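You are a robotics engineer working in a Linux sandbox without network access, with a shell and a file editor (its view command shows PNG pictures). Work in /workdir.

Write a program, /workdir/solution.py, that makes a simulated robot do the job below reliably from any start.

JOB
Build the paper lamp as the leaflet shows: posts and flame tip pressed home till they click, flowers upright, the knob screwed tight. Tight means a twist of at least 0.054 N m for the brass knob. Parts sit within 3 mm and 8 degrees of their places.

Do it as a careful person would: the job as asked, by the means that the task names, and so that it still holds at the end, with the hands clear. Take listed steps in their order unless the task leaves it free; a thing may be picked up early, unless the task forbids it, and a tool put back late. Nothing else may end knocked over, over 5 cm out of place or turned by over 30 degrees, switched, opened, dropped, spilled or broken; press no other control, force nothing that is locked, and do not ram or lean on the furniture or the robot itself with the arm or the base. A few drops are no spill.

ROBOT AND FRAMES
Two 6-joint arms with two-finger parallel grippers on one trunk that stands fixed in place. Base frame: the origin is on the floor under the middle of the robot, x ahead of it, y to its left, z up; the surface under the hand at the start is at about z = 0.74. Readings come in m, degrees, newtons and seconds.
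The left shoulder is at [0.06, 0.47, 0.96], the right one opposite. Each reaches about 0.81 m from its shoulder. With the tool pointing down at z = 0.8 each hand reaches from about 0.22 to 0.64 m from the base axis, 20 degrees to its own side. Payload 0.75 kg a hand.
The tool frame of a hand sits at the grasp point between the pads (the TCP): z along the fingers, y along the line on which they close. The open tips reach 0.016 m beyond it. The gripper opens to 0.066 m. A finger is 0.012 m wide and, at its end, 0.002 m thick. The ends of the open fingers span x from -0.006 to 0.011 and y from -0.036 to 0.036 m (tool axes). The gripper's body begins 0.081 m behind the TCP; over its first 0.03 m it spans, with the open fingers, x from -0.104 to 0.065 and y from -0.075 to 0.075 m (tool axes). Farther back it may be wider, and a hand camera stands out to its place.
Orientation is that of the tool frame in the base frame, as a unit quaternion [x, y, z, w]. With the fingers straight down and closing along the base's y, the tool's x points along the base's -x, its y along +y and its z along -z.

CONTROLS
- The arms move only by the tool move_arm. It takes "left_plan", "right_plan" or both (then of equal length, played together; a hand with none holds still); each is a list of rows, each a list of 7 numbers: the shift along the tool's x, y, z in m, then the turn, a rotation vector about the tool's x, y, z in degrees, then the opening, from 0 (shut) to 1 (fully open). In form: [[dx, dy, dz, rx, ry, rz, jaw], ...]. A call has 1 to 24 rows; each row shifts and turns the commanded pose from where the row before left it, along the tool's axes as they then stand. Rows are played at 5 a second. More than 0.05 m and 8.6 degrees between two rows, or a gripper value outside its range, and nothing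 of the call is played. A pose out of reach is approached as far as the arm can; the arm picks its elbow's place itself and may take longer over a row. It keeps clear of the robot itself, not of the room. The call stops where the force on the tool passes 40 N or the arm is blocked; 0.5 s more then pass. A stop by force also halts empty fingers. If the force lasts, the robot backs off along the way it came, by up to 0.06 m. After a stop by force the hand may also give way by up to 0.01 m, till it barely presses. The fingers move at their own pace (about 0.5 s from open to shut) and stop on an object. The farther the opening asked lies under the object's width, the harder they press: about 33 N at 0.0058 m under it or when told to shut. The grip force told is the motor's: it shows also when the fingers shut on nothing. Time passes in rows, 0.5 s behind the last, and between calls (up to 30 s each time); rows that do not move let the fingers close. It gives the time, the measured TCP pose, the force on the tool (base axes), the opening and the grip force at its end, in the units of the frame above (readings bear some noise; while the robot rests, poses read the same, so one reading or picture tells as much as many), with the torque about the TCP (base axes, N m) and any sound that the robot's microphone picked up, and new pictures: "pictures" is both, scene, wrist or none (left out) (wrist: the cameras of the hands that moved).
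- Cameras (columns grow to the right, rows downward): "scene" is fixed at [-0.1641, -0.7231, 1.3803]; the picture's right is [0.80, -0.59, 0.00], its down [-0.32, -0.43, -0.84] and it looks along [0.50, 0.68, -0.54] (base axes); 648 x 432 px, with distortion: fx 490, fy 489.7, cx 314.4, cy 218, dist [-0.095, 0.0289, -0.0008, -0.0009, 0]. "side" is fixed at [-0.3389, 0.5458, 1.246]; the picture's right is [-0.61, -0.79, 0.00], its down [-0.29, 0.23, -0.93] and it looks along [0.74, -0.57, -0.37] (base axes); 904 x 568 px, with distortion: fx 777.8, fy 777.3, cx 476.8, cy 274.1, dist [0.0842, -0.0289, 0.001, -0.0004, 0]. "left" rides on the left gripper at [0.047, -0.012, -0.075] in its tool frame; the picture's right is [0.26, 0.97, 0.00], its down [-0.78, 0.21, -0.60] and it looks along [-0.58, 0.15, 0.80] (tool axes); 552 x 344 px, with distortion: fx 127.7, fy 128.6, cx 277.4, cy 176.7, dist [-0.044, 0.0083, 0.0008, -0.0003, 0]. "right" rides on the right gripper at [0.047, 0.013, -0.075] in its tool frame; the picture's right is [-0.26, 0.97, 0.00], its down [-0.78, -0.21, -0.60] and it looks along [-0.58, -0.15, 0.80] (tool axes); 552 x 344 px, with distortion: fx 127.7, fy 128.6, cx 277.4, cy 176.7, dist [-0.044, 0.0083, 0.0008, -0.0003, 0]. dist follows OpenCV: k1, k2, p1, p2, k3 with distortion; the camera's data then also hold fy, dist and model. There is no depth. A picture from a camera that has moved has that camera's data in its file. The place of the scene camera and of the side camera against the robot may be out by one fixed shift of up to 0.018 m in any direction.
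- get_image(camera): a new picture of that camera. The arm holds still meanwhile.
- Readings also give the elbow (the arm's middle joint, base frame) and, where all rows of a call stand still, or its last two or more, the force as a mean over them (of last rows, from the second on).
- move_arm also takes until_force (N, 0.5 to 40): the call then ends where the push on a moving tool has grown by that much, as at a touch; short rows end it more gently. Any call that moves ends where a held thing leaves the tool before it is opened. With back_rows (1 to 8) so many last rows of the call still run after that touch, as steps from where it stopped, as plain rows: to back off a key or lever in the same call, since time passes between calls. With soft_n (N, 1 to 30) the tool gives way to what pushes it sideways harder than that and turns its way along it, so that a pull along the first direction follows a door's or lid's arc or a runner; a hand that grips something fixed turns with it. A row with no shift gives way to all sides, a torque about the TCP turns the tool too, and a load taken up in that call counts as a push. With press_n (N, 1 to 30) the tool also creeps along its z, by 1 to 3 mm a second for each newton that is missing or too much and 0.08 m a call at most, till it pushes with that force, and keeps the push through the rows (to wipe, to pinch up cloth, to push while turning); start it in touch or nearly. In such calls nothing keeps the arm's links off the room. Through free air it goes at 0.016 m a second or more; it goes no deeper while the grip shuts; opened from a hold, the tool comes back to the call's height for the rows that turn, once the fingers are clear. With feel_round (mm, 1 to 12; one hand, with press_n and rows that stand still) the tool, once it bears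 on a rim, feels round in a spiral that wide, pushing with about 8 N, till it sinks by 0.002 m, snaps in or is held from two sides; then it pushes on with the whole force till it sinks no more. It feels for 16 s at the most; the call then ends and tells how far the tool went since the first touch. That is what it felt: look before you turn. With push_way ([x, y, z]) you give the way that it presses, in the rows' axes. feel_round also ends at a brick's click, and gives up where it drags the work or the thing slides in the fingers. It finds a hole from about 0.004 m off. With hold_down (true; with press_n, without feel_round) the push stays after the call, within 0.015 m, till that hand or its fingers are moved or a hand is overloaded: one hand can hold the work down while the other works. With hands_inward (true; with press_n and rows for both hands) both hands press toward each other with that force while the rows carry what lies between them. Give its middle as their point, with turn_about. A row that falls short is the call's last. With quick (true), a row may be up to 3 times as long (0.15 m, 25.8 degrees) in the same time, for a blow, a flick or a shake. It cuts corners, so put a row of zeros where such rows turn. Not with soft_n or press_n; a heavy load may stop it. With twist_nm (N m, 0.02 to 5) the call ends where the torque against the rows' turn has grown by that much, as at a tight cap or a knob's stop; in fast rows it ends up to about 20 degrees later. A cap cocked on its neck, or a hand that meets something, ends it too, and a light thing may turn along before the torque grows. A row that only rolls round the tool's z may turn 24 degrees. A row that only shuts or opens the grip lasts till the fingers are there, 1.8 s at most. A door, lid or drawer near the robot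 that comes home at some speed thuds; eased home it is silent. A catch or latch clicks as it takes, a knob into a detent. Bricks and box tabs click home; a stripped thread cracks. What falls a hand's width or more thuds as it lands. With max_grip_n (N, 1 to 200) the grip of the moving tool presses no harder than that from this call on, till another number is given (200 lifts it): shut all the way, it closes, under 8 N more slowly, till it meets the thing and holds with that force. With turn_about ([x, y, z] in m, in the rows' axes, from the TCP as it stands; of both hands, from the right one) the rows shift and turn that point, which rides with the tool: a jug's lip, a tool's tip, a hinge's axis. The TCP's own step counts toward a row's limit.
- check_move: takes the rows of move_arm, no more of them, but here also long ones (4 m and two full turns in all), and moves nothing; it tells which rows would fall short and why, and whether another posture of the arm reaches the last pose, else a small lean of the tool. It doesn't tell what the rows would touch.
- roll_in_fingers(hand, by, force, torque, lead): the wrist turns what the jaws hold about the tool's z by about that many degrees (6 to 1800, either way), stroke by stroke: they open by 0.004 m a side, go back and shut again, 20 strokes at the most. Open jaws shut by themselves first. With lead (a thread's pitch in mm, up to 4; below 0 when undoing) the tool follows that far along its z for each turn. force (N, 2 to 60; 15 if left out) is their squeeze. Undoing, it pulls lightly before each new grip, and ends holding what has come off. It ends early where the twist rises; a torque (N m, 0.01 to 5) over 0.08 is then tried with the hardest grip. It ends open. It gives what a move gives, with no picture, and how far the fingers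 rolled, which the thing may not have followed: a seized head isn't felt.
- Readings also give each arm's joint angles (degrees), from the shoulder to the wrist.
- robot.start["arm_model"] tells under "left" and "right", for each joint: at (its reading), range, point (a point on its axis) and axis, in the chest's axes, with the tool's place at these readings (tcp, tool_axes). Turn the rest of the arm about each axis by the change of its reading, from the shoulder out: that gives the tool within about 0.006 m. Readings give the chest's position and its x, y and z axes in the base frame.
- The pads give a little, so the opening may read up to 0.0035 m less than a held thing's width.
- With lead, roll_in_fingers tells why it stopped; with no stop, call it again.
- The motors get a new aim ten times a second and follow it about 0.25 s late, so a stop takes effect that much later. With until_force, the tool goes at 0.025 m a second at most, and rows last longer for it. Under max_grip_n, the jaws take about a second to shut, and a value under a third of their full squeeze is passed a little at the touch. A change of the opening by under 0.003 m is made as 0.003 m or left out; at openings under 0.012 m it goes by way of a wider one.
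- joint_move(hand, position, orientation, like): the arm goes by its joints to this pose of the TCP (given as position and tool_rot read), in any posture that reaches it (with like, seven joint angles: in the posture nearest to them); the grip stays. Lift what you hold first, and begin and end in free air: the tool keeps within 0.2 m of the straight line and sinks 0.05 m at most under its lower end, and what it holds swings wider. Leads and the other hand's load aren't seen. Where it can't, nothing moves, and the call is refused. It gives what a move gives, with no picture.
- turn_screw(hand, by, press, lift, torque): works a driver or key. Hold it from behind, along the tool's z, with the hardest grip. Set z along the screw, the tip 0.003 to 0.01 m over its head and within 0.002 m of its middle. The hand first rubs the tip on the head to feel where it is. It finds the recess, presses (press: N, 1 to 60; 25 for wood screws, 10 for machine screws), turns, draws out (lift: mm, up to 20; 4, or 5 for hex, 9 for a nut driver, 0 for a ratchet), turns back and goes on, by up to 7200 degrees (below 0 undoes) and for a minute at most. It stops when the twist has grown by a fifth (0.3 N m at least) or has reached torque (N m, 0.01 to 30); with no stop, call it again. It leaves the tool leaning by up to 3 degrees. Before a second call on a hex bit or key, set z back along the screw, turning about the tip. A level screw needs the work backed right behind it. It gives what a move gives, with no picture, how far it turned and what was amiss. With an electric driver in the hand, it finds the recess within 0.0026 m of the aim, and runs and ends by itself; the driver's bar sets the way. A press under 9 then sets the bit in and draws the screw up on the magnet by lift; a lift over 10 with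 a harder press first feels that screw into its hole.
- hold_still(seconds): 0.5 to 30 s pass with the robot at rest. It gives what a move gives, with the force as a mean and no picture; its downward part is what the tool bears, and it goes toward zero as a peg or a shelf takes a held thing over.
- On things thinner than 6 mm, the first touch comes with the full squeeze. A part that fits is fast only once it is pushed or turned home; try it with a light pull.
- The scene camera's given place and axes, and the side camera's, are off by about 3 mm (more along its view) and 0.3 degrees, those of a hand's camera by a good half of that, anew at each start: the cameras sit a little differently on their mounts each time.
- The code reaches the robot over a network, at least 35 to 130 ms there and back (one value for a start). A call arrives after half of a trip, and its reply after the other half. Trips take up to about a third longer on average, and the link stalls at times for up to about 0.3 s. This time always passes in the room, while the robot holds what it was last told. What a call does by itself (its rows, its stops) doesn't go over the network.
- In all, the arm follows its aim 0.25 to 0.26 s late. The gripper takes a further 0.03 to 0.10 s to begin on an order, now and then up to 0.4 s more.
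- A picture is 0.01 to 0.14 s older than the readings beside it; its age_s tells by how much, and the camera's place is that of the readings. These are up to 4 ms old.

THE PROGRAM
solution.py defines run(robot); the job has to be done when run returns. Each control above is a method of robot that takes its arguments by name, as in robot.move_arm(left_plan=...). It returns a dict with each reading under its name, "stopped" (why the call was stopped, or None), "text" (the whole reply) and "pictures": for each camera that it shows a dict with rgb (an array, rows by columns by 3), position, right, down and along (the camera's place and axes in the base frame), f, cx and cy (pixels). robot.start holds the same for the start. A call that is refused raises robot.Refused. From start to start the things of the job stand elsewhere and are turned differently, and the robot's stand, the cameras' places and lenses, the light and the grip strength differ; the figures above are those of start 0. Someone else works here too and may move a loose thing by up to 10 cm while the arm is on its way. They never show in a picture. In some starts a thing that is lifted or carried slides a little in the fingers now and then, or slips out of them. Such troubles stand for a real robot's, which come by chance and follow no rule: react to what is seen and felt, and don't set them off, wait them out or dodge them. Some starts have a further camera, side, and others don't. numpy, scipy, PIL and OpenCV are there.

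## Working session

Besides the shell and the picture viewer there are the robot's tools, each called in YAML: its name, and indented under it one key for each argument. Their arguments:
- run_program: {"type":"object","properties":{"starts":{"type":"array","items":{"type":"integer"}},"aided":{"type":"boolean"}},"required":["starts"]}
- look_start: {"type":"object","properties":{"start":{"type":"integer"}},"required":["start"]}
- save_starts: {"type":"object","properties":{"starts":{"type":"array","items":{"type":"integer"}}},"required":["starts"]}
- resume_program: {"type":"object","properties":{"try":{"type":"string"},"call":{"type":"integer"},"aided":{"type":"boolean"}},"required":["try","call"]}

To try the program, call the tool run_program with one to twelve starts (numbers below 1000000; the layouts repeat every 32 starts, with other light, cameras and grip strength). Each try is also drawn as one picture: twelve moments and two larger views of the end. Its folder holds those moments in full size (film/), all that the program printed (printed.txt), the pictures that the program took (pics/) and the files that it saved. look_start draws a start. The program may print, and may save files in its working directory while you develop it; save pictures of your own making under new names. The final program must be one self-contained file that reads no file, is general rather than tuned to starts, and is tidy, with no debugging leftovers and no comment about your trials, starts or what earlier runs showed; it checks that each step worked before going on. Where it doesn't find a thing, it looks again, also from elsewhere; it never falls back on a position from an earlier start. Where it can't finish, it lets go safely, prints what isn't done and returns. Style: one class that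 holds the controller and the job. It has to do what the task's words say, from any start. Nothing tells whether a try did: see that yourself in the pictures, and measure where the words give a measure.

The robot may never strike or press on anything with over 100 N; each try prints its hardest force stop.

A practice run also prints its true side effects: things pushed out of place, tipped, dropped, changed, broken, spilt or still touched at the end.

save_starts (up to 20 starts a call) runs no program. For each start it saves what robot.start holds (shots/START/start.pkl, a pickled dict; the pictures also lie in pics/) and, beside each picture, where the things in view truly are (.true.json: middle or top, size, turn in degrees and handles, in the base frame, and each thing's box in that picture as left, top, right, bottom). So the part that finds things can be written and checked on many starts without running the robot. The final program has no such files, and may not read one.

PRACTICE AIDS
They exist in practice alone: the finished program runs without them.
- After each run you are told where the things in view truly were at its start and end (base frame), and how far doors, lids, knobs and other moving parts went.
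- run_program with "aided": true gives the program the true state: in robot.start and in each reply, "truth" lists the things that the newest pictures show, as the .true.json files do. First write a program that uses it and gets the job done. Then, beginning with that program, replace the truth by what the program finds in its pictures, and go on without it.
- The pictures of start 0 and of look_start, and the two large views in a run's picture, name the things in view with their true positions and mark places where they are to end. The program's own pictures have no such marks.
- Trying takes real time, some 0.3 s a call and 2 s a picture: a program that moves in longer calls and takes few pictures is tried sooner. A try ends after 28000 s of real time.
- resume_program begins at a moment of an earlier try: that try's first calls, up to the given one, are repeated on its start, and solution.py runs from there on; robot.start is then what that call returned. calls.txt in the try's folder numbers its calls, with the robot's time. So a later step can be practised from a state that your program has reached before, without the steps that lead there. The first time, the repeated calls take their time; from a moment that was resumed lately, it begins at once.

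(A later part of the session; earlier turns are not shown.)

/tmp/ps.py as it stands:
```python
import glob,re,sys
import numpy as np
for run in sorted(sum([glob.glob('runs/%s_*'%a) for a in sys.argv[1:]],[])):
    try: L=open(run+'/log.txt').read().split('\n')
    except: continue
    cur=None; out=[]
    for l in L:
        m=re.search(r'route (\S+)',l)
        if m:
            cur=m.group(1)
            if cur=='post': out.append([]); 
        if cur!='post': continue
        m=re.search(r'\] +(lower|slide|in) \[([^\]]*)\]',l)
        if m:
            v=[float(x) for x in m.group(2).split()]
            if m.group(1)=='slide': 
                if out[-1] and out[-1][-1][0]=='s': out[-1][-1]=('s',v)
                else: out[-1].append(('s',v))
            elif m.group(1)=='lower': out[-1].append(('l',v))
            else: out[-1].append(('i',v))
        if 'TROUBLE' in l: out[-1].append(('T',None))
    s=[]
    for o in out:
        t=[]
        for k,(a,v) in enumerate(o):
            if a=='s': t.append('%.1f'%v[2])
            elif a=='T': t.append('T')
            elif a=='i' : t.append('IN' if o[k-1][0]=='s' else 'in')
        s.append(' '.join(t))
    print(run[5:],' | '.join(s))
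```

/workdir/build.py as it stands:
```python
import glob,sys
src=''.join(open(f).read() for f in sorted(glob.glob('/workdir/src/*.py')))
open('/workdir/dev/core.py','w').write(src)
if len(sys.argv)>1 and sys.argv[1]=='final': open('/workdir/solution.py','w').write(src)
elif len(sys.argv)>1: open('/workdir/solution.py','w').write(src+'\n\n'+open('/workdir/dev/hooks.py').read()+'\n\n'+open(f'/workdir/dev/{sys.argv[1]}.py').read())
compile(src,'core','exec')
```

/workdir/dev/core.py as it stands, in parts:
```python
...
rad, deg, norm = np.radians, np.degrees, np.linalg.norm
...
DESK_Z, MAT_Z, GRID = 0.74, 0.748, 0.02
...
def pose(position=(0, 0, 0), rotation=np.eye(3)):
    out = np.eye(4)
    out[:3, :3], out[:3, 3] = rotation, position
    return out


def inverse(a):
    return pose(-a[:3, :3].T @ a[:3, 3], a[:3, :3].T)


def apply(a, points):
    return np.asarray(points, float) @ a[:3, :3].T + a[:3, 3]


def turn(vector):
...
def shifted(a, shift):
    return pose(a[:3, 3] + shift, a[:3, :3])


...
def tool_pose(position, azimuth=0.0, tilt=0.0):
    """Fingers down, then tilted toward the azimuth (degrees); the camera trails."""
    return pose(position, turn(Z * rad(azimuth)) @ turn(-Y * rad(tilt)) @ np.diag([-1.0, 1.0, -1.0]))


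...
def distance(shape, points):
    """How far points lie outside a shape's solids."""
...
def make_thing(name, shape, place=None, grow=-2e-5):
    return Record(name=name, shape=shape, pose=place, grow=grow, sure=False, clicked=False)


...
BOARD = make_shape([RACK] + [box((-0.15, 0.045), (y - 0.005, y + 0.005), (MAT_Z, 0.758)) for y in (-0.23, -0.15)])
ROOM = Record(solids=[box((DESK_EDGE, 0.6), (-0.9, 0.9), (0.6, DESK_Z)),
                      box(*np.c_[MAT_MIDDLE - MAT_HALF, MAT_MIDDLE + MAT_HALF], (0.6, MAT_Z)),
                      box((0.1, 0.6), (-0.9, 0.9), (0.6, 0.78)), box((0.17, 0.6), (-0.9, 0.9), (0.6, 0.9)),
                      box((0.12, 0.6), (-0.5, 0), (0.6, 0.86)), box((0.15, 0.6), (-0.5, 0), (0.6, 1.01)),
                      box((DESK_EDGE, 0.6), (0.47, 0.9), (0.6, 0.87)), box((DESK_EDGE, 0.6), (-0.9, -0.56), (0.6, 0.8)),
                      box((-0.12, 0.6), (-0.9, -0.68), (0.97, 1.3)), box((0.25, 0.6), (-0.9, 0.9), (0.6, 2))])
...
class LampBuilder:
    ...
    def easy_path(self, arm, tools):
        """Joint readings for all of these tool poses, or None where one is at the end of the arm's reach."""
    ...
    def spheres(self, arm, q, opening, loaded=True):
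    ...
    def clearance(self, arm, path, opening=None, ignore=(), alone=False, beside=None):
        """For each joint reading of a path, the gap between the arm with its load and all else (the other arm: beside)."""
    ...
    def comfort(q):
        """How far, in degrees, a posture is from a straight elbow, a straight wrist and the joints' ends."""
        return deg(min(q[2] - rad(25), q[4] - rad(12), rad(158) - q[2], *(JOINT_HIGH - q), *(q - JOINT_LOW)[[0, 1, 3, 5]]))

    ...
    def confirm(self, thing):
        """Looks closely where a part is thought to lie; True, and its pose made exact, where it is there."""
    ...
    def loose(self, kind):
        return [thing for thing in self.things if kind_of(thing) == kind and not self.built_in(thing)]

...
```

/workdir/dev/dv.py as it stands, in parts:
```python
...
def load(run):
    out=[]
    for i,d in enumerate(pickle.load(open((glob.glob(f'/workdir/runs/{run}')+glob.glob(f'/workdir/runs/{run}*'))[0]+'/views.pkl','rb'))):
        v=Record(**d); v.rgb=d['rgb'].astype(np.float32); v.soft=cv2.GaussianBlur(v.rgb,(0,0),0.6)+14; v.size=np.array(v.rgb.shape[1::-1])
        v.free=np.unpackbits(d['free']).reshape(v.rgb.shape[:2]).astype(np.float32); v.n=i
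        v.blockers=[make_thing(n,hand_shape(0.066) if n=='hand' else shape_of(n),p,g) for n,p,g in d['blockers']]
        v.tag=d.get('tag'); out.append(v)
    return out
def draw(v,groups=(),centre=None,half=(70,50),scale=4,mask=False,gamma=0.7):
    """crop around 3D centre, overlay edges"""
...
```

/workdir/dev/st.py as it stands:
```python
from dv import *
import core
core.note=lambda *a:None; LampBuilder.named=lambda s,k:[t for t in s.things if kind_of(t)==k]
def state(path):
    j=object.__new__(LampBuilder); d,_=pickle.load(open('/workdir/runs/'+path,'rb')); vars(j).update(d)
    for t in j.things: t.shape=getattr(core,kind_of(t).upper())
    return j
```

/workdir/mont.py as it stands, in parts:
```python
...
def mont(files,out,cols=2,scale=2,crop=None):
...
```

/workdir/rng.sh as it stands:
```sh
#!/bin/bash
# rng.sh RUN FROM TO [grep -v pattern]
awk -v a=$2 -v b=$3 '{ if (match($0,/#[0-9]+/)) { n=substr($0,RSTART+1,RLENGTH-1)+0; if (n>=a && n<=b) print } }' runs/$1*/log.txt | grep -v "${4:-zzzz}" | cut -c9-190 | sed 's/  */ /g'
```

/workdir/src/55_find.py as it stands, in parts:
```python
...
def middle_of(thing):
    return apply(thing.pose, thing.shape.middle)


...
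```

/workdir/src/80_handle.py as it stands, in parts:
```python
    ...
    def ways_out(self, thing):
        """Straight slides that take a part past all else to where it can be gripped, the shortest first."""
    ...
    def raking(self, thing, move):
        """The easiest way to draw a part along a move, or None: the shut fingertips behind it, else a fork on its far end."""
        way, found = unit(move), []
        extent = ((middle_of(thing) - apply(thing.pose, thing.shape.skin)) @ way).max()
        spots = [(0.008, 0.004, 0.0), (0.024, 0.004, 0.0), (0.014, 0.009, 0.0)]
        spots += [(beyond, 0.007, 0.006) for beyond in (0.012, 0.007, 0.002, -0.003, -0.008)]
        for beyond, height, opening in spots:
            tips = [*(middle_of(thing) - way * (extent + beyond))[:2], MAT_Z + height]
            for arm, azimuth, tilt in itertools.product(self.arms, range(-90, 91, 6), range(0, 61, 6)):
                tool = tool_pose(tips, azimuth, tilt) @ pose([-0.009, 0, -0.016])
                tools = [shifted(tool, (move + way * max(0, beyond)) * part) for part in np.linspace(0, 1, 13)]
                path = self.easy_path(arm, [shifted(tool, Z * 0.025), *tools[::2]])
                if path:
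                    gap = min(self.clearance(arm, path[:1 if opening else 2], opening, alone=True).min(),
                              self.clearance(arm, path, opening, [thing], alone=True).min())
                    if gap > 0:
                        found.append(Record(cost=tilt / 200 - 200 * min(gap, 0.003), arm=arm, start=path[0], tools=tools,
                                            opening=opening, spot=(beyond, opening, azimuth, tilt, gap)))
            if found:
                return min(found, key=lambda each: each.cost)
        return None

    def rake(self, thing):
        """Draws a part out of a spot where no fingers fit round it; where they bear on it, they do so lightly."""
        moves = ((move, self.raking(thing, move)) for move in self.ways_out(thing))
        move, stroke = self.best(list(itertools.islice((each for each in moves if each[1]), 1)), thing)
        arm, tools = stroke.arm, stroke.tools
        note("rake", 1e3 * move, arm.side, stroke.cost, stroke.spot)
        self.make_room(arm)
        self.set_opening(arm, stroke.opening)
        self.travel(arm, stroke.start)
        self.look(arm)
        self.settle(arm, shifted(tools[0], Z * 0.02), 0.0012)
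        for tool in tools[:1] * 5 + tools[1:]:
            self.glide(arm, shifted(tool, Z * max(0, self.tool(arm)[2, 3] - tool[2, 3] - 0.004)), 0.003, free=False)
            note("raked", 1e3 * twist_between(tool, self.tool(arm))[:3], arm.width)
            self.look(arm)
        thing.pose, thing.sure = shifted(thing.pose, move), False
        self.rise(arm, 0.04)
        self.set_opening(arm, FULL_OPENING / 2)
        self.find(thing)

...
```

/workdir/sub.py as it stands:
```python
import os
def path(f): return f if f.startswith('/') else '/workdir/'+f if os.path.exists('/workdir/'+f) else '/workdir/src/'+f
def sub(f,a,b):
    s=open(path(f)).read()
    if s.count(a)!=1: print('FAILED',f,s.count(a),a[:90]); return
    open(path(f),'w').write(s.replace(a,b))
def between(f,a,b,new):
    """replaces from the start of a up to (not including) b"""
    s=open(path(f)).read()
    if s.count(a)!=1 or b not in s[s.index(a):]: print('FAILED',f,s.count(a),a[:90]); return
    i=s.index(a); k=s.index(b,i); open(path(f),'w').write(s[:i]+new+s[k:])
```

```bash
cd /workdir/dev && cat > t_ch6.py <<'EOF'
from st import *
b=state('033_start9/state_02.pkl'); b.board=make_thing('board',BOARD,np.eye(4)); f=b.loose('flame')[0]; arm=b.left
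def who(q,op):
    balls=b.spheres(arm,q,op); r={}
    for t in (b.board,*b.things):
        if t is not f: d=distance(t.shape,apply(inverse(t.pose),balls[:,:3]))-balls[:,3]; r[t.name+str(d.argmin())]=d.min()
    d=distance(ROOM,balls[:,:3])-balls[:,3]; r['room'+str(d.argmin())]=d.min()
    k=min(r,key=r.get); return k
for y in (103,90):
  for x in (20,28,36,44):
    for rolls in ((0,),(-15,-30)):
      out=[]
      for a,tl,roll in itertools.product(range(-12,49,3),range(24,70,3),rolls):
        tool=tool_pose([x*1e-3,y*1e-3,MAT_Z+0.009],a,tl)@pose((0,0,0),turn(Z*rad(roll)))@pose([-0.009,0,-0.016])
        path=b.easy_path(arm,[tool,shifted(tool,Z*0.02),shifted(tool,-X*0.03),shifted(tool,-X*0.06),shifted(tool,-X*0.12)])
        if path:
            g=b.clearance(arm,path,0.006,[f],alone=True); out.append((round(g.min()*1e3,1),a,tl,roll,round(b.comfort(path[0]),1),int(g.argmin()),path[g.argmin()]))
      out.sort(key=lambda o:-o[0])
      print(x,y,[(*map(float,o[:6]),who(o[6],0.006)) for o in out[:2]])
EOF
python3 t_ch6.py
```

```text
20 103 [(2.7, 27.0, 42.0, 0.0, 7.1, 2.0, 'board5'), (2.5, 21.0, 45.0, 0.0, 10.0, 0.0, 'board5')]
20 103 [(2.5, 36.0, 45.0, -30.0, 2.1, 0.0, 'board5'), (2.4, 33.0, 45.0, -15.0, 3.7, 0.0, 'board5')]
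28 103 [(0.7, 27.0, 42.0, 0.0, 5.5, 0.0, 'candle65'), (0.6, 21.0, 45.0, 0.0, 8.7, 0.0, 'pane 163')]
28 103 [(1.9, 30.0, 45.0, -15.0, 4.1, 0.0, 'board5'), (1.9, 33.0, 42.0, -15.0, 2.2, 2.0, 'board5')]
36 103 [(-2.7, 24.0, 45.0, 0.0, 5.7, 0.0, 'pane 163'), (-3.9, 21.0, 48.0, 0.0, 7.3, 0.0, 'candle65')]
36 103 [(1.9, 30.0, 45.0, -15.0, 2.4, 0.0, 'board5'), (1.4, 27.0, 45.0, -15.0, 4.4, 0.0, 'board5')]
44 103 [(-7.2, 24.0, 48.0, 0.0, 4.1, 0.0, 'candle65'), (-7.6, 21.0, 48.0, 0.0, 5.9, 0.0, 'pane 163')]
44 103 [(1.4, 27.0, 45.0, -15.0, 2.8, 0.0, 'board5'), (-0.6, 27.0, 42.0, -15.0, 2.7, 0.0, 'pane 163')]
20 90 [(4.1, 27.0, 36.0, 0.0, 4.4, 3.0, 'base48'), (4.0, 3.0, 51.0, 0.0, 15.0, 0.0, 'base74')]
20 90 [(6.6, 27.0, 33.0, -15.0, 4.6, 3.0, 'base47'), (6.3, 30.0, 33.0, -15.0, 2.9, 3.0, 'base47')]
28 90 [(1.7, 18.0, 45.0, 0.0, 8.3, 0.0, 'candle65'), (0.9, 21.0, 42.0, 0.0, 6.7, 0.0, 'pane 164')]
28 90 [(6.6, 27.0, 33.0, -15.0, 2.6, 3.0, 'base47'), (6.0, 24.0, 36.0, -15.0, 5.0, 3.0, 'base48')]
36 90 [(-2.9, 21.0, 45.0, 0.0, 5.3, 0.0, 'candle65'), (-3.2, 15.0, 48.0, 0.0, 8.4, 0.0, 'pane 164')]
36 90 [(4.9, 24.0, 39.0, -15.0, 3.6, 3.0, 'base48'), (4.3, 21.0, 42.0, -15.0, 5.7, 3.0, 'base48')]
44 90 [(-7.5, 0.0, 63.0, 0.0, 11.1, 0.0, 'room78'), (-7.9, 15.0, 51.0, 0.0, 7.0, 0.0, 'candle65')]
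44 90 [(2.7, 24.0, 45.0, -15.0, 2.3, 3.0, 'base48'), (2.5, 21.0, 45.0, -15.0, 4.2, 1.0, 'pane 164')]
```

```bash
cd /workdir && cat > /tmp/p.py <<'EOF'
from sub import *
sub('80_handle.py','''            for arm, azimuth, tilt in itertools.product(self.arms, range(-90, 91, 6), range(0, 61, 6)):
                tool = tool_pose(tips, azimuth, tilt) @ pose([-0.009, 0, -0.016])
''','''            for arm, azimuth, tilt, roll in itertools.product(self.arms, range(-90, 91, 6), range(0, 61, 3 if opening else 6),
                                                              (0, -15, 15)):
                tool = tool_pose(tips, azimuth, tilt) @ pose((0, 0, 0), turn(Z * rad(roll))) @ pose([-0.009, 0, -0.016])
''')
sub('80_handle.py','''                        found.append(Record(cost=tilt / 200 - 200 * min(gap, 0.003), arm=arm, start=path[0], tools=tools,
                                            opening=opening, spot=(beyond, opening, azimuth, tilt, gap)))
''','''                        cost = (tilt + abs(roll)) / 200 - 200 * min(gap, 0.003)
                        found.append(Record(cost=cost, arm=arm, start=path[0], tools=tools, opening=opening, spot=(beyond, opening, azimuth, tilt, roll, gap)))
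''')
sub('80_handle.py','''for move in self.ways_out(thing))''','''for move in itertools.islice(self.ways_out(thing), 8))''')
EOF
PYTHONPATH=/workdir python3 /tmp/p.py && python3 build.py full && cd dev && python3 t_ch5.py
```

```text
(16, 103, 157) [-120.00    0.00    0.00] (-0.003, 0.006, 30, 42, -15, np.float64(0.0013241490646436942)) 36.3s
(14, 98, 100) [-120.00    0.00    0.00] (0.014, 0.0, 24, 42, -15, np.float64(0.0016838147750428594)) 10.6s
(16, 104, 0) [-120.00    0.00    0.00] (0.002, 0.006, 30, 45, -15, np.float64(0.0007979175536376847)) 30.3s
(25, 103, 180) [-120.00    0.00    0.00] (-0.008, 0.006, 30, 42, -15, np.float64(0.0013241513609921884)) 38.2s
(5, 103, 180) [-120.00    0.00    0.00] (0.012, 0.006, 30, 42, -15, np.float64(0.0013241665636567297)) 19.0s
(16, 90, 180) [-120.00    0.00    0.00] (0.007, 0.006, 24, 42, -15, np.float64(0.0022506654830915223)) 21.5s
```

run_program:
  starts: [9,41,36,40,46,42]

```text
start 9: the program ran to its end; ended at 1297 s after 941 calls; force stops 0; side effects: none; picture: runs/034_start9/film.png
truly, at the start (base frame, m): battery candle middle [0.399, 0.042, 0.769], turned 95.0 degrees; paper pane middle [0.585, 0.185, 0.815], turned 0.0 degrees; paper pane middle [0.585, 0.233, 0.815], turned 0.0 degrees; paper pane middle [0.585, 0.281, 0.815], turned 0.0 degrees; paper pane middle [0.585, 0.329, 0.815], turned 0.0 degrees; lattice lid middle [0.48, -0.348, 0.758], turned -92.0 degrees; flame tip middle [0.586, 0.155, 0.757], turned -15.0 degrees; grooved post middle [0.445, -0.139, 0.766], turned -146.0 degrees; grooved post middle [0.493, -0.139, 0.766], turned -146.0 degrees; grooved post middle [0.541, -0.139, 0.766], turned -146.0 degrees; grooved post middle [0.589, -0.139, 0.766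], turned -146.0 degrees; brass knob middle [0.403, 0.22, 0.751], turned -145.0 degrees; lamp base middle [0.57, 0.05, 0.762], turned -90.0 degrees; grey craft board middle [0.535, 0.05, 0.758], turned -90.0 degrees; right pencil drawer middle [0.592, -0.038, 0.652], slid to 0.0 (shut 0.0, open 0.3); calculator clear button middle [0.691, 0.24, 0.756], slid to -0.0 (shut 0.0, open 0.002)
truly, at the end (base frame, m): battery candle middle [0.489, 0.023, 0.795], turned -180.0 degrees; paper pane middle [0.483, 0.074, 0.835], turned 5.0 degrees; paper pane middle [0.538, 0.028, 0.835], turned -84.0 degrees; paper pane middle [0.493, -0.026, 0.835], turned -175.0 degrees; paper pane middle [0.438, 0.019, 0.835], turned -85.0 degrees; lattice lid middle [0.488, 0.023, 0.912], turned 95.0 degrees; flame tip middle [0.488, 0.023, 0.83], turned -166.0 degrees; grooved post middle [0.443, -0.031, 0.834], turned 8.0 degrees; grooved post middle [0.533, 0.078, 0.834], turned -176.0 degrees; grooved post middle [0.543, -0.022, 0.834], turned 97.0 degrees; grooved post middle [0.434, 0.068, 0.834], turned 8.0 degrees; brass knob middle [0.488, 0.023, 0.924], turned 178.0 degrees; washers drawer middle [0.531, -0.654, 1.083], slid to 0.0 (shut 0.0, open 0.095); spares drawer middle [0.531, -0.654, 1.024], slid to 0.0 (shut 0.0, open 0.095); cells drawer middle [0.531, -0.654, 1.142], slid to -0.0 (shut 0.0, open 0.095); bunch of keys middle [0.473, 0.6, 0.743], turned -1.0 degrees
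truly, parts that move: right pencil drawer slides from 0 (shut) to 300 (open) mm: 0 at the start, 0 to 0 on the way, 0 at the end; calculator clear button slides from 0 (shut) to 2 (open) mm: -0 at the start, -0 to -0 on the way, -0 at the end; top desk drawer slides from 0 (shut) to 364 (open) mm: 0 at the start, 0 to 0 on the way, 0 at the end; spares drawer slides from 0 (shut) to 95 (open) mm: 0 at the start, 0 to 0 on the way, 0 at the end; calculator plus button slides from 0 (shut) to 2 (open) mm: -0 at the start, -0 to -0 on the way, -0 at the end; washers drawer slides from 0 (shut) to 95 (open) mm: 0 at the start, 0 to 0 on the way, 0 at the end; cells drawer slides from 0 (shut) to 95 (open) mm: -0 at the start, -0 to -0 on the way, -0 at the end; calculator equals button slides from 0 (shut) to 2 (open) mm: -0 at the start, -0 to -0 on the way, -0 at the end
The knob is tight, with about 0.20 N m.

start 41: the program ran to its end; ended at 140 s after 77 calls; force stops 0; side effects: none; picture: runs/034_start41/film.png
truly, at the start (base frame, m): battery candle middle [0.399, 0.042, 0.769], turned 95.0 degrees; paper pane middle [0.585, 0.185, 0.815], turned 0.0 degrees; paper pane middle [0.585, 0.233, 0.815], turned 0.0 degrees; paper pane middle [0.585, 0.281, 0.815], turned 0.0 degrees; paper pane middle [0.585, 0.329, 0.815], turned 0.0 degrees; lattice lid middle [0.48, -0.348, 0.758], turned -92.0 degrees; flame tip middle [0.586, 0.155, 0.757], turned -15.0 degrees; grooved post middle [0.445, -0.139, 0.766], turned -146.0 degrees; grooved post middle [0.493, -0.139, 0.766], turned -146.0 degrees; grooved post middle [0.541, -0.139, 0.766], turned -146.0 degrees; grooved post middle [0.589, -0.139, 0.766], turned -146.0 degrees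; brass knob middle [0.403, 0.22, 0.751], turned -145.0 degrees; lamp base middle [0.57, 0.05, 0.762], turned -90.0 degrees; grey craft board middle [0.535, 0.05, 0.758], turned -90.0 degrees; bunch of keys middle [0.473, 0.6, 0.743], turned -1.0 degrees; right pencil drawer middle [0.592, -0.038, 0.652], slid to 0.0 (shut 0.0, open 0.3)
truly, at the end (base frame, m): battery candle middle [0.57, 0.05, 0.795], turned 179.0 degrees; paper pane middle [0.585, 0.185, 0.815], turned 0.0 degrees; paper pane middle [0.585, 0.233, 0.815], turned 0.0 degrees; paper pane middle [0.585, 0.281, 0.815], turned 0.0 degrees; paper pane middle [0.585, 0.329, 0.815], turned 0.0 degrees; lattice lid middle [0.48, -0.348, 0.758], turned -92.0 degrees; flame tip middle [0.586, 0.156, 0.757], turned 52.0 degrees; grooved post middle [0.445, -0.139, 0.766], turned -148.0 degrees; grooved post middle [0.493, -0.139, 0.766], turned -148.0 degrees; grooved post middle [0.541, -0.139, 0.766], turned -148.0 degrees; grooved post middle [0.589, -0.139, 0.766], turned -148.0 degrees; brass knob middle [0.403, 0.22, 0.751], turned -145.0 degrees; washers drawer middle [0.531, -0.654, 1.083], slid to 0.0 (shut 0.0, open 0.095); spares drawer middle [0.531, -0.654, 1.024], slid to 0.0 (shut 0.0, open 0.095); cells drawer middle [0.531, -0.654, 1.142], slid to -0.0 (shut 0.0, open 0.095); bunch of keys middle [0.473, 0.6, 0.743], turned -1.0 degrees
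truly, parts that move: right pencil drawer slides from 0 (shut) to 300 (open) mm: 0 at the start, 0 to 0 on the way, 0 at the end; spares drawer slides from 0 (shut) to 95 (open) mm: 0 at the start, 0 to 0 on the way, 0 at the end; calculator plus button slides from 0 (shut) to 2 (open) mm: -0 at the start, -0 to -0 on the way, -0 at the end; washers drawer slides from 0 (shut) to 95 (open) mm: 0 at the start, 0 to 0 on the way, 0 at the end; cells drawer slides from 0 (shut) to 95 (open) mm: -0 at the start, -0 to -0 on the way, -0 at the end; calculator equals button slides from 0 (shut) to 2 (open) mm: -0 at the start, -0 to -0 on the way, -0 at the end; wind-up radio crank turns from 0 (shut) to 360 (open) degrees: -0 at the start, -0 to -0 on the way, -0 at the end; wind-up radio mode switch slides from 0 (shut) to 16 (open) mm: 0 at the start, 0 to 0 on the way, 0 at the end
Trouble: the flame is out of reach.
Trouble: the flame is out of reach.
Trouble: the flame is out of reach.
Trouble: the flame is out of reach.
Trouble: the flame is out of reach.
Trouble: the flame is out of reach.
GAVE UP the flame is out of reach

start 36: the program ran to its end; ended at 1260 s after 995 calls; force stops 0; side effects: none; picture: runs/034_start36/film.png
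truly, at the start (base frame, m): battery candle middle [0.37, -0.089, 0.773], turned 82.0 degrees; paper pane middle [0.485, -0.015, 0.815], turned 0.0 degrees; paper pane middle [0.485, 0.033, 0.815], turned 0.0 degrees; paper pane middle [0.485, 0.081, 0.815], turned 0.0 degrees; paper pane middle [0.485, 0.129, 0.815], turned 0.0 degrees; lattice lid middle [0.443, -0.585, 0.758], turned 73.0 degrees; flame tip middle [0.294, 0.135, 0.749], turned 146.0 degrees; grooved post middle [0.345, -0.339, 0.766], turned -150.0 degrees; grooved post middle [0.393, -0.339, 0.766], turned -150.0 degrees; grooved post middle [0.441, -0.339, 0.766], turned -150.0 degrees; grooved post middle [0.489, -0.339, 0.766], turned -150.0 degrees; brass knob middle [0.305, 0.177, 0.752], turned 45.0 degrees; grey craft board middle [0.435, -0.15, 0.758], turned -90.0 degrees; lamp base middle [0.47, -0.15, 0.762], turned -90.0 degrees; calculator clear button middle [0.591, 0.041, 0.756], slid to -0.0 (shut 0.0, open 0.002); lamp leaflet middle [0.669, -0.397, 0.873], turned -91.0 degrees
truly, at the end (base frame, m): battery candle middle [0.472, -0.152, 0.795], turned 106.0 degrees; paper pane middle [0.474, -0.102, 0.835], turned -1.0 degrees; paper pane middle [0.523, -0.153, 0.835], turned -92.0 degrees; paper pane middle [0.471, -0.202, 0.835], turned 179.0 degrees; paper pane middle [0.423, -0.15, 0.835], turned -91.0 degrees; lattice lid middle [0.472, -0.152, 0.912], turned -2.0 degrees; flame tip middle [0.472, -0.152, 0.83], turned 97.0 degrees; grooved post middle [0.421, -0.2, 0.834], turned 90.0 degrees; grooved post middle [0.523, -0.103, 0.834], turned 91.0 degrees; grooved post middle [0.521, -0.203, 0.834], turned 91.0 degrees; grooved post middle [0.423, -0.1, 0.834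], turned -2.0 degrees; brass knob middle [0.472, -0.152, 0.924], turned -120.0 degrees; bunch of keys middle [0.379, 0.452, 0.743], turned -21.0 degrees; wind-up radio mode switch middle [0.458, 0.446, 0.771], slid to 0.0 (shut 0.0, open 0.016); wind-up radio middle [0.493, 0.467, 0.782], turned -91.0 degrees
truly, parts that move: calculator clear button slides from 0 (shut) to 2 (open) mm: -0 at the start, -0 to -0 on the way, -0 at the end; right pencil drawer slides from 0 (shut) to 300 (open) mm: 0 at the start, 0 to 0 on the way, 0 at the end; calculator plus button slides from 0 (shut) to 2 (open) mm: -0 at the start, -0 to -0 on the way, -0 at the end; spares drawer slides from 0 (shut) to 95 (open) mm: 0 at the start, 0 to 0 on the way, 0 at the end; wind-up radio mode switch slides from 0 (shut) to 16 (open) mm: 0 at the start, 0 to 0 on the way, 0 at the end; calculator zero button slides from 0 (shut) to 2 (open) mm: -0 at the start, -0 to -0 on the way, -0 at the end; calculator equals button slides from 0 (shut) to 2 (open) mm: -0 at the start, -0 to -0 on the way, -0 at the end; left pencil drawer slides from 0 (shut) to 300 (open) mm: 0 at the start, 0 to 0 on the way, 0 at the end
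Trouble: the flame does not find its peg.
The knob is tight, with about 0.25 N m.

start 40: the program ran to its end; ended at 1095 s after 859 calls; force stops 0; side effects: none; picture: runs/034_start40/film.png
truly, at the start (base frame, m): battery candle middle [0.391, 0.033, 0.773], turned -105.0 degrees; paper pane middle [0.485, 0.035, 0.815], turned 0.0 degrees; paper pane middle [0.485, 0.083, 0.815], turned 0.0 degrees; paper pane middle [0.485, 0.131, 0.815], turned 0.0 degrees; paper pane middle [0.485, 0.179, 0.815], turned 0.0 degrees; lattice lid middle [0.378, -0.471, 0.758], turned 62.0 degrees; flame tip middle [0.323, -0.152, 0.757], turned 127.0 degrees; grooved post middle [0.345, -0.289, 0.766], turned -144.0 degrees; grooved post middle [0.393, -0.289, 0.766], turned -144.0 degrees; grooved post middle [0.441, -0.289, 0.766], turned -144.0 degrees; grooved post middle [0.489, -0.289, 0.766], turned -144.0 degrees; brass knob middle [0.302, 0.22, 0.751], turned -104.0 degrees; grey craft board middle [0.435, -0.1, 0.758], turned -90.0 degrees; lamp leaflet middle [0.669, -0.328, 0.873], turned -90.0 degrees; lamp base middle [0.47, -0.1, 0.762], turned -90.0 degrees; calculator zero button middle [0.591, 0.064, 0.756], slid to -0.0 (shut 0.0, open 0.002)
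truly, at the end (base frame, m): battery candle middle [0.47, -0.098, 0.795], turned -145.0 degrees; paper pane middle [0.471, -0.049, 0.835], turned 180.0 degrees; paper pane middle [0.521, -0.099, 0.835], turned -90.0 degrees; paper pane middle [0.471, -0.149, 0.835], turned -180.0 degrees; paper pane middle [0.421, -0.099, 0.835], turned -90.0 degrees; lattice lid middle [0.471, -0.099, 0.912], turned 179.0 degrees; flame tip middle [0.47, -0.098, 0.83], turned 155.0 degrees; grooved post middle [0.421, -0.149, 0.834], turned 2.0 degrees; grooved post middle [0.521, -0.049, 0.834], turned 1.0 degrees; grooved post middle [0.421, -0.049, 0.834], turned 2.0 degrees; grooved post middle [0.521, -0.149, 0.834], turned 92.0 degrees; brass knob middle [0.471, -0.099, 0.924], turned 136.0 degrees; wind-up radio crank middle [0.5, 0.424, 0.839], turned to -0.0 degrees (shut 0.0, open 360.0); bunch of keys middle [0.356, 0.513, 0.743], turned -29.0 degrees; wind-up radio mode switch middle [0.465, 0.436, 0.771], slid to 0.0 (shut 0.0, open 0.016); wind-up radio middle [0.5, 0.457, 0.782], turned -91.0 degrees
truly, parts that move: calculator zero button slides from 0 (shut) to 2 (open) mm: -0 at the start, -0 to -0 on the way, -0 at the end; wind-up radio crank turns from 0 (shut) to 360 (open) degrees: -0 at the start, -0 to -0 on the way, -0 at the end; calculator plus button slides from 0 (shut) to 2 (open) mm: -0 at the start, -0 to -0 on the way, -0 at the end; top desk drawer slides from 0 (shut) to 364 (open) mm: 0 at the start, 0 to 0 on the way, 0 at the end; calculator equals button slides from 0 (shut) to 2 (open) mm: -0 at the start, -0 to -0 on the way, -0 at the end; wind-up radio mode switch slides from 0 (shut) to 16 (open) mm: 0 at the start, 0 to 0 on the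 way, 0 at the end; calculator clear button slides from 0 (shut) to 2 (open) mm: -0 at the start, -0 to -0 on the way, -0 at the end; calculator minus button slides from 0 (shut) to 2 (open) mm: -0 at the start, -0 to -0 on the way, -0 at the end
The knob is tight, with about 0.16 N m.

start 46: the program ran to its end; ended at 1087 s after 878 calls; force stops 0; side effects: none; picture: runs/034_start46/film.png
truly, at the start (base frame, m): battery candle middle [0.31, 0.079, 0.773], turned 41.0 degrees; paper pane middle [0.435, 0.135, 0.815], turned 0.0 degrees; paper pane middle [0.435, 0.183, 0.815], turned 0.0 degrees; paper pane middle [0.435, 0.231, 0.815], turned 0.0 degrees; paper pane middle [0.435, 0.279, 0.815], turned 0.0 degrees; lattice lid middle [0.429, -0.436, 0.758], turned 9.0 degrees; flame tip middle [0.339, 0.252, 0.757], turned -89.0 degrees; grooved post middle [0.295, -0.189, 0.766], turned -149.0 degrees; grooved post middle [0.343, -0.189, 0.766], turned -149.0 degrees; grooved post middle [0.391, -0.189, 0.766], turned -149.0 degrees; grooved post middle [0.439, -0.189, 0.766], turned -149.0 degrees; brass knob middle [0.317, 0.0, 0.759], turned 122.0 degrees; lamp base middle [0.42, 0.0, 0.762], turned -90.0 degrees; grey craft board middle [0.385, 0.0, 0.758], turned -90.0 degrees; calculator clear button middle [0.541, 0.19, 0.756], slid to -0.0 (shut 0.0, open 0.002); calculator zero button middle [0.541, 0.163, 0.756], slid to -0.0 (shut 0.0, open 0.002)
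truly, at the end (base frame, m): battery candle middle [0.425, -0.009, 0.795], turned -21.0 degrees; paper pane middle [0.43, 0.041, 0.835], turned -7.0 degrees; paper pane middle [0.475, -0.015, 0.835], turned -96.0 degrees; paper pane middle [0.419, -0.059, 0.835], turned 174.0 degrees; paper pane middle [0.375, -0.004, 0.835], turned -96.0 degrees; lattice lid middle [0.425, -0.009, 0.912], turned -7.0 degrees; flame tip middle [0.425, -0.009, 0.83], turned -169.0 degrees; grooved post middle [0.37, -0.054, 0.834], turned -4.0 degrees; grooved post middle [0.48, 0.035, 0.834], turned 86.0 degrees; grooved post middle [0.469, -0.065, 0.834], turned 86.0 degrees; grooved post middle [0.38, 0.046, 0.834], turned -4.0 degrees; brass knob middle [0.425, -0.009, 0.924], turned 155.0 degrees; washers drawer middle [0.381, -0.704, 1.083], slid to 0.0 (shut 0.0, open 0.095); spares drawer middle [0.381, -0.704, 1.024], slid to 0.0 (shut 0.0, open 0.095); wind-up radio crank middle [0.44, 0.553, 0.839], turned to -0.0 degrees (shut 0.0, open 360.0); cells drawer middle [0.381, -0.704, 1.142], slid to -0.0 (shut 0.0, open 0.095)
truly, parts that move: calculator clear button slides from 0 (shut) to 2 (open) mm: -0 at the start, -0 to -0 on the way, -0 at the end; calculator zero button slides from 0 (shut) to 2 (open) mm: -0 at the start, -0 to -0 on the way, -0 at the end; wind-up radio crank turns from 0 (shut) to 360 (open) degrees: -0 at the start, -0 to -0 on the way, -0 at the end; spares drawer slides from 0 (shut) to 95 (open) mm: 0 at the start, 0 to 0 on the way, 0 at the end; calculator plus button slides from 0 (shut) to 2 (open) mm: -0 at the start, -0 to -0 on the way, -0 at the end; calculator equals button slides from 0 (shut) to 2 (open) mm: -0 at the start,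 -0 to -0 on the way, -0 at the end; washers drawer slides from 0 (shut) to 95 (open) mm: 0 at the start, 0 to 0 on the way, 0 at the end; cells drawer slides from 0 (shut) to 95 (open) mm: -0 at the start, -0 to -0 on the way, -0 at the end
The knob is tight, with about 0.19 N m.

start 42: the program ran to its end; ended at 1202 s after 938 calls; force stops 0; side effects: none; picture: runs/034_start42/film.png
truly, at the start (base frame, m): battery candle middle [0.394, 0.108, 0.769], turned -147.0 degrees; paper pane middle [0.585, 0.035, 0.815], turned 0.0 degrees; paper pane middle [0.585, 0.083, 0.815], turned 0.0 degrees; paper pane middle [0.585, 0.131, 0.815], turned 0.0 degrees; paper pane middle [0.585, 0.179, 0.815], turned 0.0 degrees; lattice lid middle [0.571, -0.532, 0.758], turned -38.0 degrees; flame tip middle [0.494, 0.129, 0.757], turned 71.0 degrees; grooved post middle [0.445, -0.289, 0.766], turned -147.0 degrees; grooved post middle [0.493, -0.289, 0.766], turned -147.0 degrees; grooved post middle [0.541, -0.289, 0.766], turned -147.0 degrees; grooved post middle [0.589, -0.289, 0.766], turned -147.0 degrees; brass knob middle [0.453, 0.222, 0.759], turned -174.0 degrees; wind-up radio crank middle [0.608, 0.403, 0.839], turned to -0.0 degrees (shut 0.0, open 360.0); wind-up radio middle [0.6, 0.435, 0.782], turned -76.0 degrees; grey craft board middle [0.535, -0.1, 0.758], turned -90.0 degrees; calculator clear button middle [0.691, 0.09, 0.756], slid to -0.0 (shut 0.0, open 0.002)
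truly, at the end (base frame, m): battery candle middle [0.481, -0.135, 0.795], turned 168.0 degrees; paper pane middle [0.484, -0.085, 0.835], turned 177.0 degrees; paper pane middle [0.532, -0.137, 0.835], turned -93.0 degrees; paper pane middle [0.479, -0.185, 0.835], turned 177.0 degrees; paper pane middle [0.432, -0.132, 0.835], turned -93.0 degrees; lattice lid middle [0.482, -0.135, 0.912], turned -93.0 degrees; flame tip middle [0.481, -0.135, 0.83], turned -137.0 degrees; grooved post middle [0.43, -0.182, 0.834], turned 89.0 degrees; grooved post middle [0.534, -0.087, 0.834], turned 89.0 degrees; grooved post middle [0.529, -0.187, 0.834], turned 88.0 degrees; grooved post middle [0.434, -0.082, 0.834], turned 0.0 degrees; brass knob middle [0.482, -0.135, 0.924], turned 161.0 degrees; bunch of keys middle [0.494, 0.514, 0.743], turned 2.0 degrees; wind-up radio crank middle [0.608, 0.403, 0.839], turned to -0.0 degrees (shut 0.0, open 360.0); wind-up radio mode switch middle [0.572, 0.406, 0.771], slid to 0.0 (shut 0.0, open 0.016)
truly, parts that move: wind-up radio crank turns from 0 (shut) to 360 (open) degrees: -0 at the start, -0 to -0 on the way, -0 at the end; calculator clear button slides from 0 (shut) to 2 (open) mm: -0 at the start, -0 to -0 on the way, -0 at the end; calculator plus button slides from 0 (shut) to 2 (open) mm: -0 at the start, -0 to -0 on the way, -0 at the end; top desk drawer slides from 0 (shut) to 364 (open) mm: 0 at the start, 0 to 0 on the way, 0 at the end; spares drawer slides from 0 (shut) to 95 (open) mm: 0 at the start, 0 to 0 on the way, 0 at the end; calculator equals button slides from 0 (shut) to 2 (open) mm: -0 at the start, -0 to -0 on the way, -0 at the end; calculator zero button slides from 0 (shut) to 2 (open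) mm: -0 at the start, -0 to -0 on the way, -0 at the end; wind-up radio mode switch slides from 0 (shut) to 16 (open) mm: 0 at the start, 0 to 0 on the way, 0 at the end
The knob is tight, with about 0.14 N m.
```

```bash
cd /workdir && python3 /tmp/ps.py 034; ./rng.sh 034_start41 60 80 "look\|lamp" | head -30; echo; ./rng.sh 034_start9 70 160 "look\|lamp" | head -50
```

```text
034_start36 in | 9.6 IN | 8.9 IN | 10.4 IN
034_start40 9.3 IN | 7.7 IN | 9.8 IN | 8.7 IN
034_start41 
034_start42 9.5 IN | 9.7 IN | 9.5 IN | 9.1 IN
034_start46 9.6 IN | 14.7 9.1 IN | 9.4 IN | 9.7 IN
034_start9 9.2 IN | 8.6 IN | in | 9.7 IN
#61] righted [ 0.04 0.74 1.44] [16.6, -11.7, -3.3]
#62] grip 0.81 0.81 [-0.02 0.01 -0.11]
#63] in [ 0.28 0.57 0.69]
#70] misfit candle 0.87 295 [ 0.33 0.15 -0.19] [-0.16 -0.48 0.00] [ 0.16 0.09 0.04 0.17 0.21]
#70] SAVED 02 70
#75] confirm flame 0.83 0.74 [23.29 -8.31 0.79]
#75] TROUBLE the flame is out of reach
#75] TROUBLE the flame is out of reach
#75] TROUBLE the flame is out of reach
#75] TROUBLE the flame is out of reach
#75] TROUBLE the flame is out of reach
#75] TROUBLE the flame is out of reach
#75] GAVE UP the flame is out of reach Traceback (most recent call last):

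#73] misfit candle 0.87 295 [ 0.22 0.28 -0.19] [-0.10 -0.34 0.00] [ 0.18 0.10 0.05 0.18 0.24]
#73] SAVED 02 73
#79] confirm flame 0.86 0.7 [-1.53 -3.49 0.57]
#79] rake [-120.00 0.00 0.00] left 0.0367 (0.007, 0.006, 24, 45, -15, np.float64(0.0013162735906537201))
#88] raked [ 0.88 -1.19 14.86] 0.0067
#90] raked [-0.96 0.43 8.77] 0.0067
#92] raked [ 0.11 -0.38 4.93] 0.0067
#94] raked [ 1.70 0.71 3.65] 0.0067
#96] raked [ 2.38 1.43 2.85] 0.0067
#98] raked [ 3.59 1.97 3.36] 0.0063
#100] raked [ 4.19 1.17 5.96] 0.0067
#102] raked [ 3.28 0.99 6.83] 0.0067
#104] raked [ 1.67 0.48 6.09] 0.0067
#106] raked [ 3.19 -1.03 7.24] 0.0067
#108] raked [ 2.03 0.77 6.94] 0.0067
#110] raked [ 2.36 1.36 7.31] 0.0067
#112] raked [ 3.05 2.23 9.31] 0.0067
#114] raked [ 1.45 -1.24 12.85] 0.0056
#116] raked [ 0.95 -2.41 14.35] 0.0056
#118] raked [-1.47 0.62 9.56] 0.0059
#120] raked [ 2.70 2.13 8.64] 0.0059
#129] confirm flame 0.89 0.75 [-8.11 -4.13 4.55]
#129] relay flame [-99.88 98.73 755.98] 1.93 1.05
#133] take flame 0.96 67 [-0.04 -0.31 -0.06]
#137] gripped 0.0163 23.2 [ 0.59 -0.02 0.38]
#139] grip 0.92 0.92 [ 0.02 0.11 0.18]
#144] grip 0.99 0.99 [ 0.03 0.07 0.21]
#156] confirm flame 0.99 0.83 [ 0.04 0.97 -0.26]
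#156] route flame 1.08 left left 50.0 50.0
```

View /workdir/runs/034_start9/film.png

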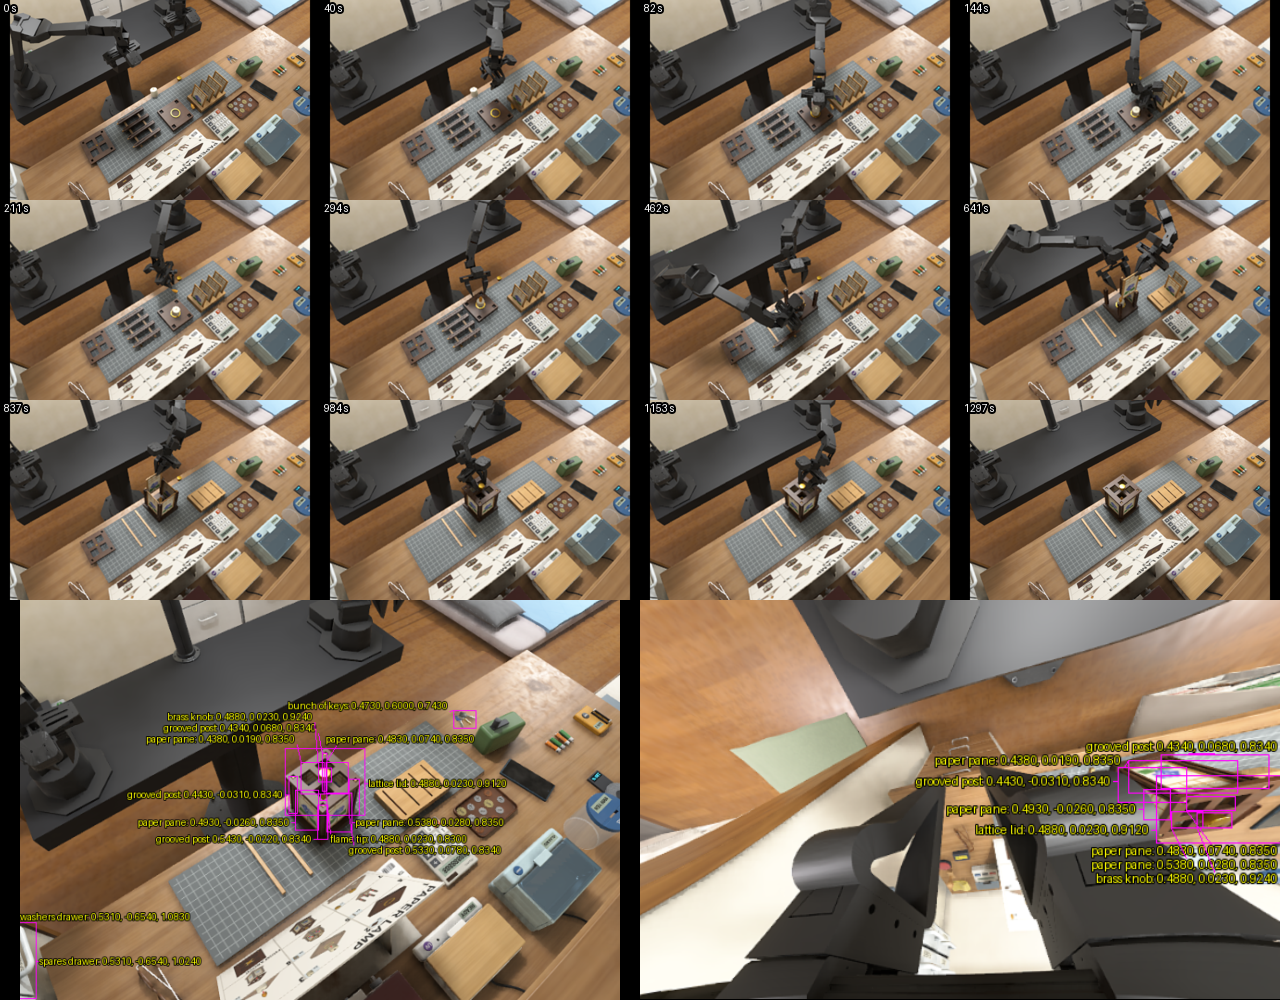

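```bash
cd /workdir/dev && grep -n "flame" ../runs/034_start41/log.txt | head -3; sed -n 1,200p ../src/55_find.py; cat > t_ch7.py <<'EOF'
from st import *
b=state('034_start41/state_02.pkl'); f=b.loose('flame')[0]; V=load('034_start41')
core.note=print
b.close_views=lambda *a:V[-2:]
print(b.confirm(f)); print(1e3*middle_of(f), f.pose[:3,2])
mont([draw(v,[[f]],middle_of(f),(40,30),8) for v in V[-2:]],'/workdir/pics/a.png',2,1)
print(list(b.ways_out(f)))
EOF
python3 t_ch7.py
```

```text
13:[  43.9 #34]    found flame 0.64 0.52 [  25.44  101.93  756.92]
46:[ 105.2 #75]    confirm flame 0.83 0.74 [23.29 -8.31  0.79]
47:[ 105.2 #75]    TROUBLE the flame is out of reach


# Finding loose parts: colour tells where to try, edges tell which part it is and how it lies.

def rests(*leans):
    """The turns in which a part can lie, from pairs of a lean in degrees and a count of headings."""
    return [turn(Z * 2 * np.pi * k / count) @ turn(Y * rad(lean)) for lean, count in leans for k in range(count)]


def looks(tint, steady, other=()):
    """A part's colour, the turns in which it may be put down, and the others in which it may be found."""
    return Record(tint=tint, steady=steady, rests=[*steady, *other])


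LOOKS = {"candle": looks("pale", rests((0, 1)), rests((90, 8), (-18, 1))),
         "flame": looks("yellow", rests((86, 12)), rests((106, 12), (0, 1))),
         "knob": looks("yellow", rests((0, 1), (68, 8)), rests((180, 1))),
         "lid": looks("dark", rests((0, 48))[:12]),
         "base": looks("dark", rests((0, 48))[:12]),
         "pane": looks("wood", [], [turn(Z * rad(a)) @ turn(X * np.pi / 2) for a in range(0, 180, 10)]),
         "post": looks("dark", rests((90, 36)))}


def tint(view, points, kind):
    """How far, from 0 to 1, the picture at these points has a part's colour, and how far glare lets that be told."""
    colour = sample(view.soft, project(view, points))
    r, g, b = np.log(colour / view.grey).T
    red, yellow = r - g, g - b
    trust = np.where((colour.min(1) > 225) & (kind != "pale"), 0.1, 1.0)
    return np.clip({"yellow": (yellow - 1.3 * red - 0.1) / 0.15,
                    "wood": (yellow - 0.05) / 0.15,
                    "dark": np.minimum((red - yellow) / 0.05, (red - 0.06) / 0.06),
                    "pale": (b + 0.2 - 3 * np.maximum(red - 0.1, 0) - 2 * np.maximum(yellow - 0.18, 0)
                             + 3 * np.clip(yellow - 0.02, 0, 0.08)) / 0.7}[kind], 0, 1), trust


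def resting(shape, rotation, place):
    """The pose of a shape that lies on the mat or the desk with its middle over a place."""
    ground = MAT_Z if (np.abs(place - MAT_MIDDLE) < MAT_HALF).all() else DESK_Z
    middle = rotation @ shape.middle
    return pose([*(place - middle[:2]), ground - (shape.skin @ rotation[2]).min()], rotation)


def middle_of(thing):
    return apply(thing.pose, thing.shape.middle)


def kind_of(thing):
    return thing.name.split()[0]


def others_in(view, thing):
    return [other for other in view.blockers if other.name != thing.name]


def contrast(views, thing):
    """By how much a thing's outline, where it is thought to be, holds more of its colour than the rim round it."""
    size, local, sums = norm(thing.shape.high - thing.shape.low) / 2 + 0.003, inverse(thing.pose), np.zeros((2, 2))
    disc = np.stack(np.meshgrid(*[np.linspace(-size, size, 30)] * 2), -1).reshape(-1, 2)
    for view in views:
        eye = view.pose[:3, 3]
        points = middle_of(thing) + disc @ np.linalg.svd([middle_of(thing) - eye])[2][1:]
        points = points[unblocked(view, points, others_in(view, thing))]
        inner, outer = (hidden(thing.shape, apply(local, eye), apply(local, 2 * points - eye), grow) for grow in (0, 0.004))
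        colour, trust = tint(view, points, LOOKS[kind_of(thing)].tint)
        sums += [[colour[part] @ trust[part], trust[part].sum()] for part in (inner, outer & ~inner)]
    return (sums[:, 0] / (sums[:, 1] + 3)) @ [1, -1]


def fit_part(views, thing, shift, lean):
    """An edge fit of a single part that may be off by this much (m, degrees), with its contrast."""
    spin = lean if kind_of(thing) in ("base", "lid", "post", "pane") else 0
    fit = fit_edges(views, [thing], leeway(shift, lean, spin, thing.pose[:3, :3]), middle_of(thing))
    fit.contrast = contrast(views, copy_at(thing, fit.pose))
    return fit


def sightings(views, thing, count=4):
    """Fits of a part at the places where the views show most of its colour, best first."""
    look, shape, step = LOOKS[kind_of(thing)], thing.shape, 0.003
    cells = np.stack(np.meshgrid(np.arange(-0.21, 0.095, step), np.arange(-0.53, 0.47, step), indexing="ij"), -1)
    level = MAT_Z + 0.55 * (shape.high - shape.low).min()
    points, total, known = np.c_[cells.reshape(-1, 2), np.full(cells.size // 2, level)], 0.0, 1e-9
    for view in views:
        way = view.pose[:3, 3] - points
        colour, trust = tint(view, points, look.tint)
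        weight = trust * unblocked(view, points, others_in(view, thing)) * way[:, 2] ** 4 / norm(way, axis=1) ** 6
        total, known = total + weight * colour, known + weight
    plan, known = ((each.reshape(cells.shape[:2])).astype(np.float32) for each in (total / known, known > 0.3))
    reach = np.arange(-33, 34) * step
    patch = np.stack(np.meshgrid(reach, reach, [0.0], indexing="ij"), -1).reshape(-1, 3)
    answers = []
    for rotation in look.rests:
        local = inverse(resting(shape, rotation, np.zeros(2)))
        inner = hidden(shape, apply(local, Z * 9), apply(local, patch + Z * DESK_Z)).reshape(67, 67).astype(np.float32)
        outer = cv2.dilate(inner, cv2.getStructuringElement(cv2.MORPH_ELLIPSE, (7, 7))) - inner
        inside, around = (cv2.filter2D(plan * known, -1, mask, borderType=0)
                          / (cv2.filter2D(known, -1, mask, borderType=0) + 0.15 * mask.sum()) for mask in (inner, outer))
        answers.append((inside - around) * (cv2.filter2D(known, -1, inner, borderType=0) > 0.5 * inner.sum()))
    answers, fits, first = np.array(answers), [], np.max(answers)
    for _ in range(count):
        best = answers.max()
        if best < (0.4 * first if fits else 0.06):
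            break
        place = cells[np.unravel_index(answers.max(0).argmax(), plan.shape)]
        near = norm(cells - place, axis=-1) < 0.008
        nearest = sorted(views, key=lambda view: norm(view.pose[:3, 3] - [*place, level]) + (
            not unblocked(view, np.array([[*place, level]]), others_in(view, thing))[0]))[:3]
        for k in np.argsort(-answers[:, near].max(1))[:8]:
            if answers[k, near].max() > 0.75 * best:
                guess = resting(shape, look.rests[k], cells[near][answers[k, near].argmax()])
                fit = fit_part(nearest, copy_at(thing, guess), 0.0035, 9 if shape.high[2] > 0.02 else 3)
                fits.append(fit)
        answers[:, norm(cells - place, axis=-1) < 0.02] = 0
    return sorted(fits, key=lambda fit: -fit.quality * fit.contrast)
confirm flame 0.8257535976892071 0.7442221812238394 [23.29 -8.31  0.79]
True
[  16.64  106.46  757.16] [-0.96  0.26  0.09]
[array([-0.12,  0.00,  0.00])]
```

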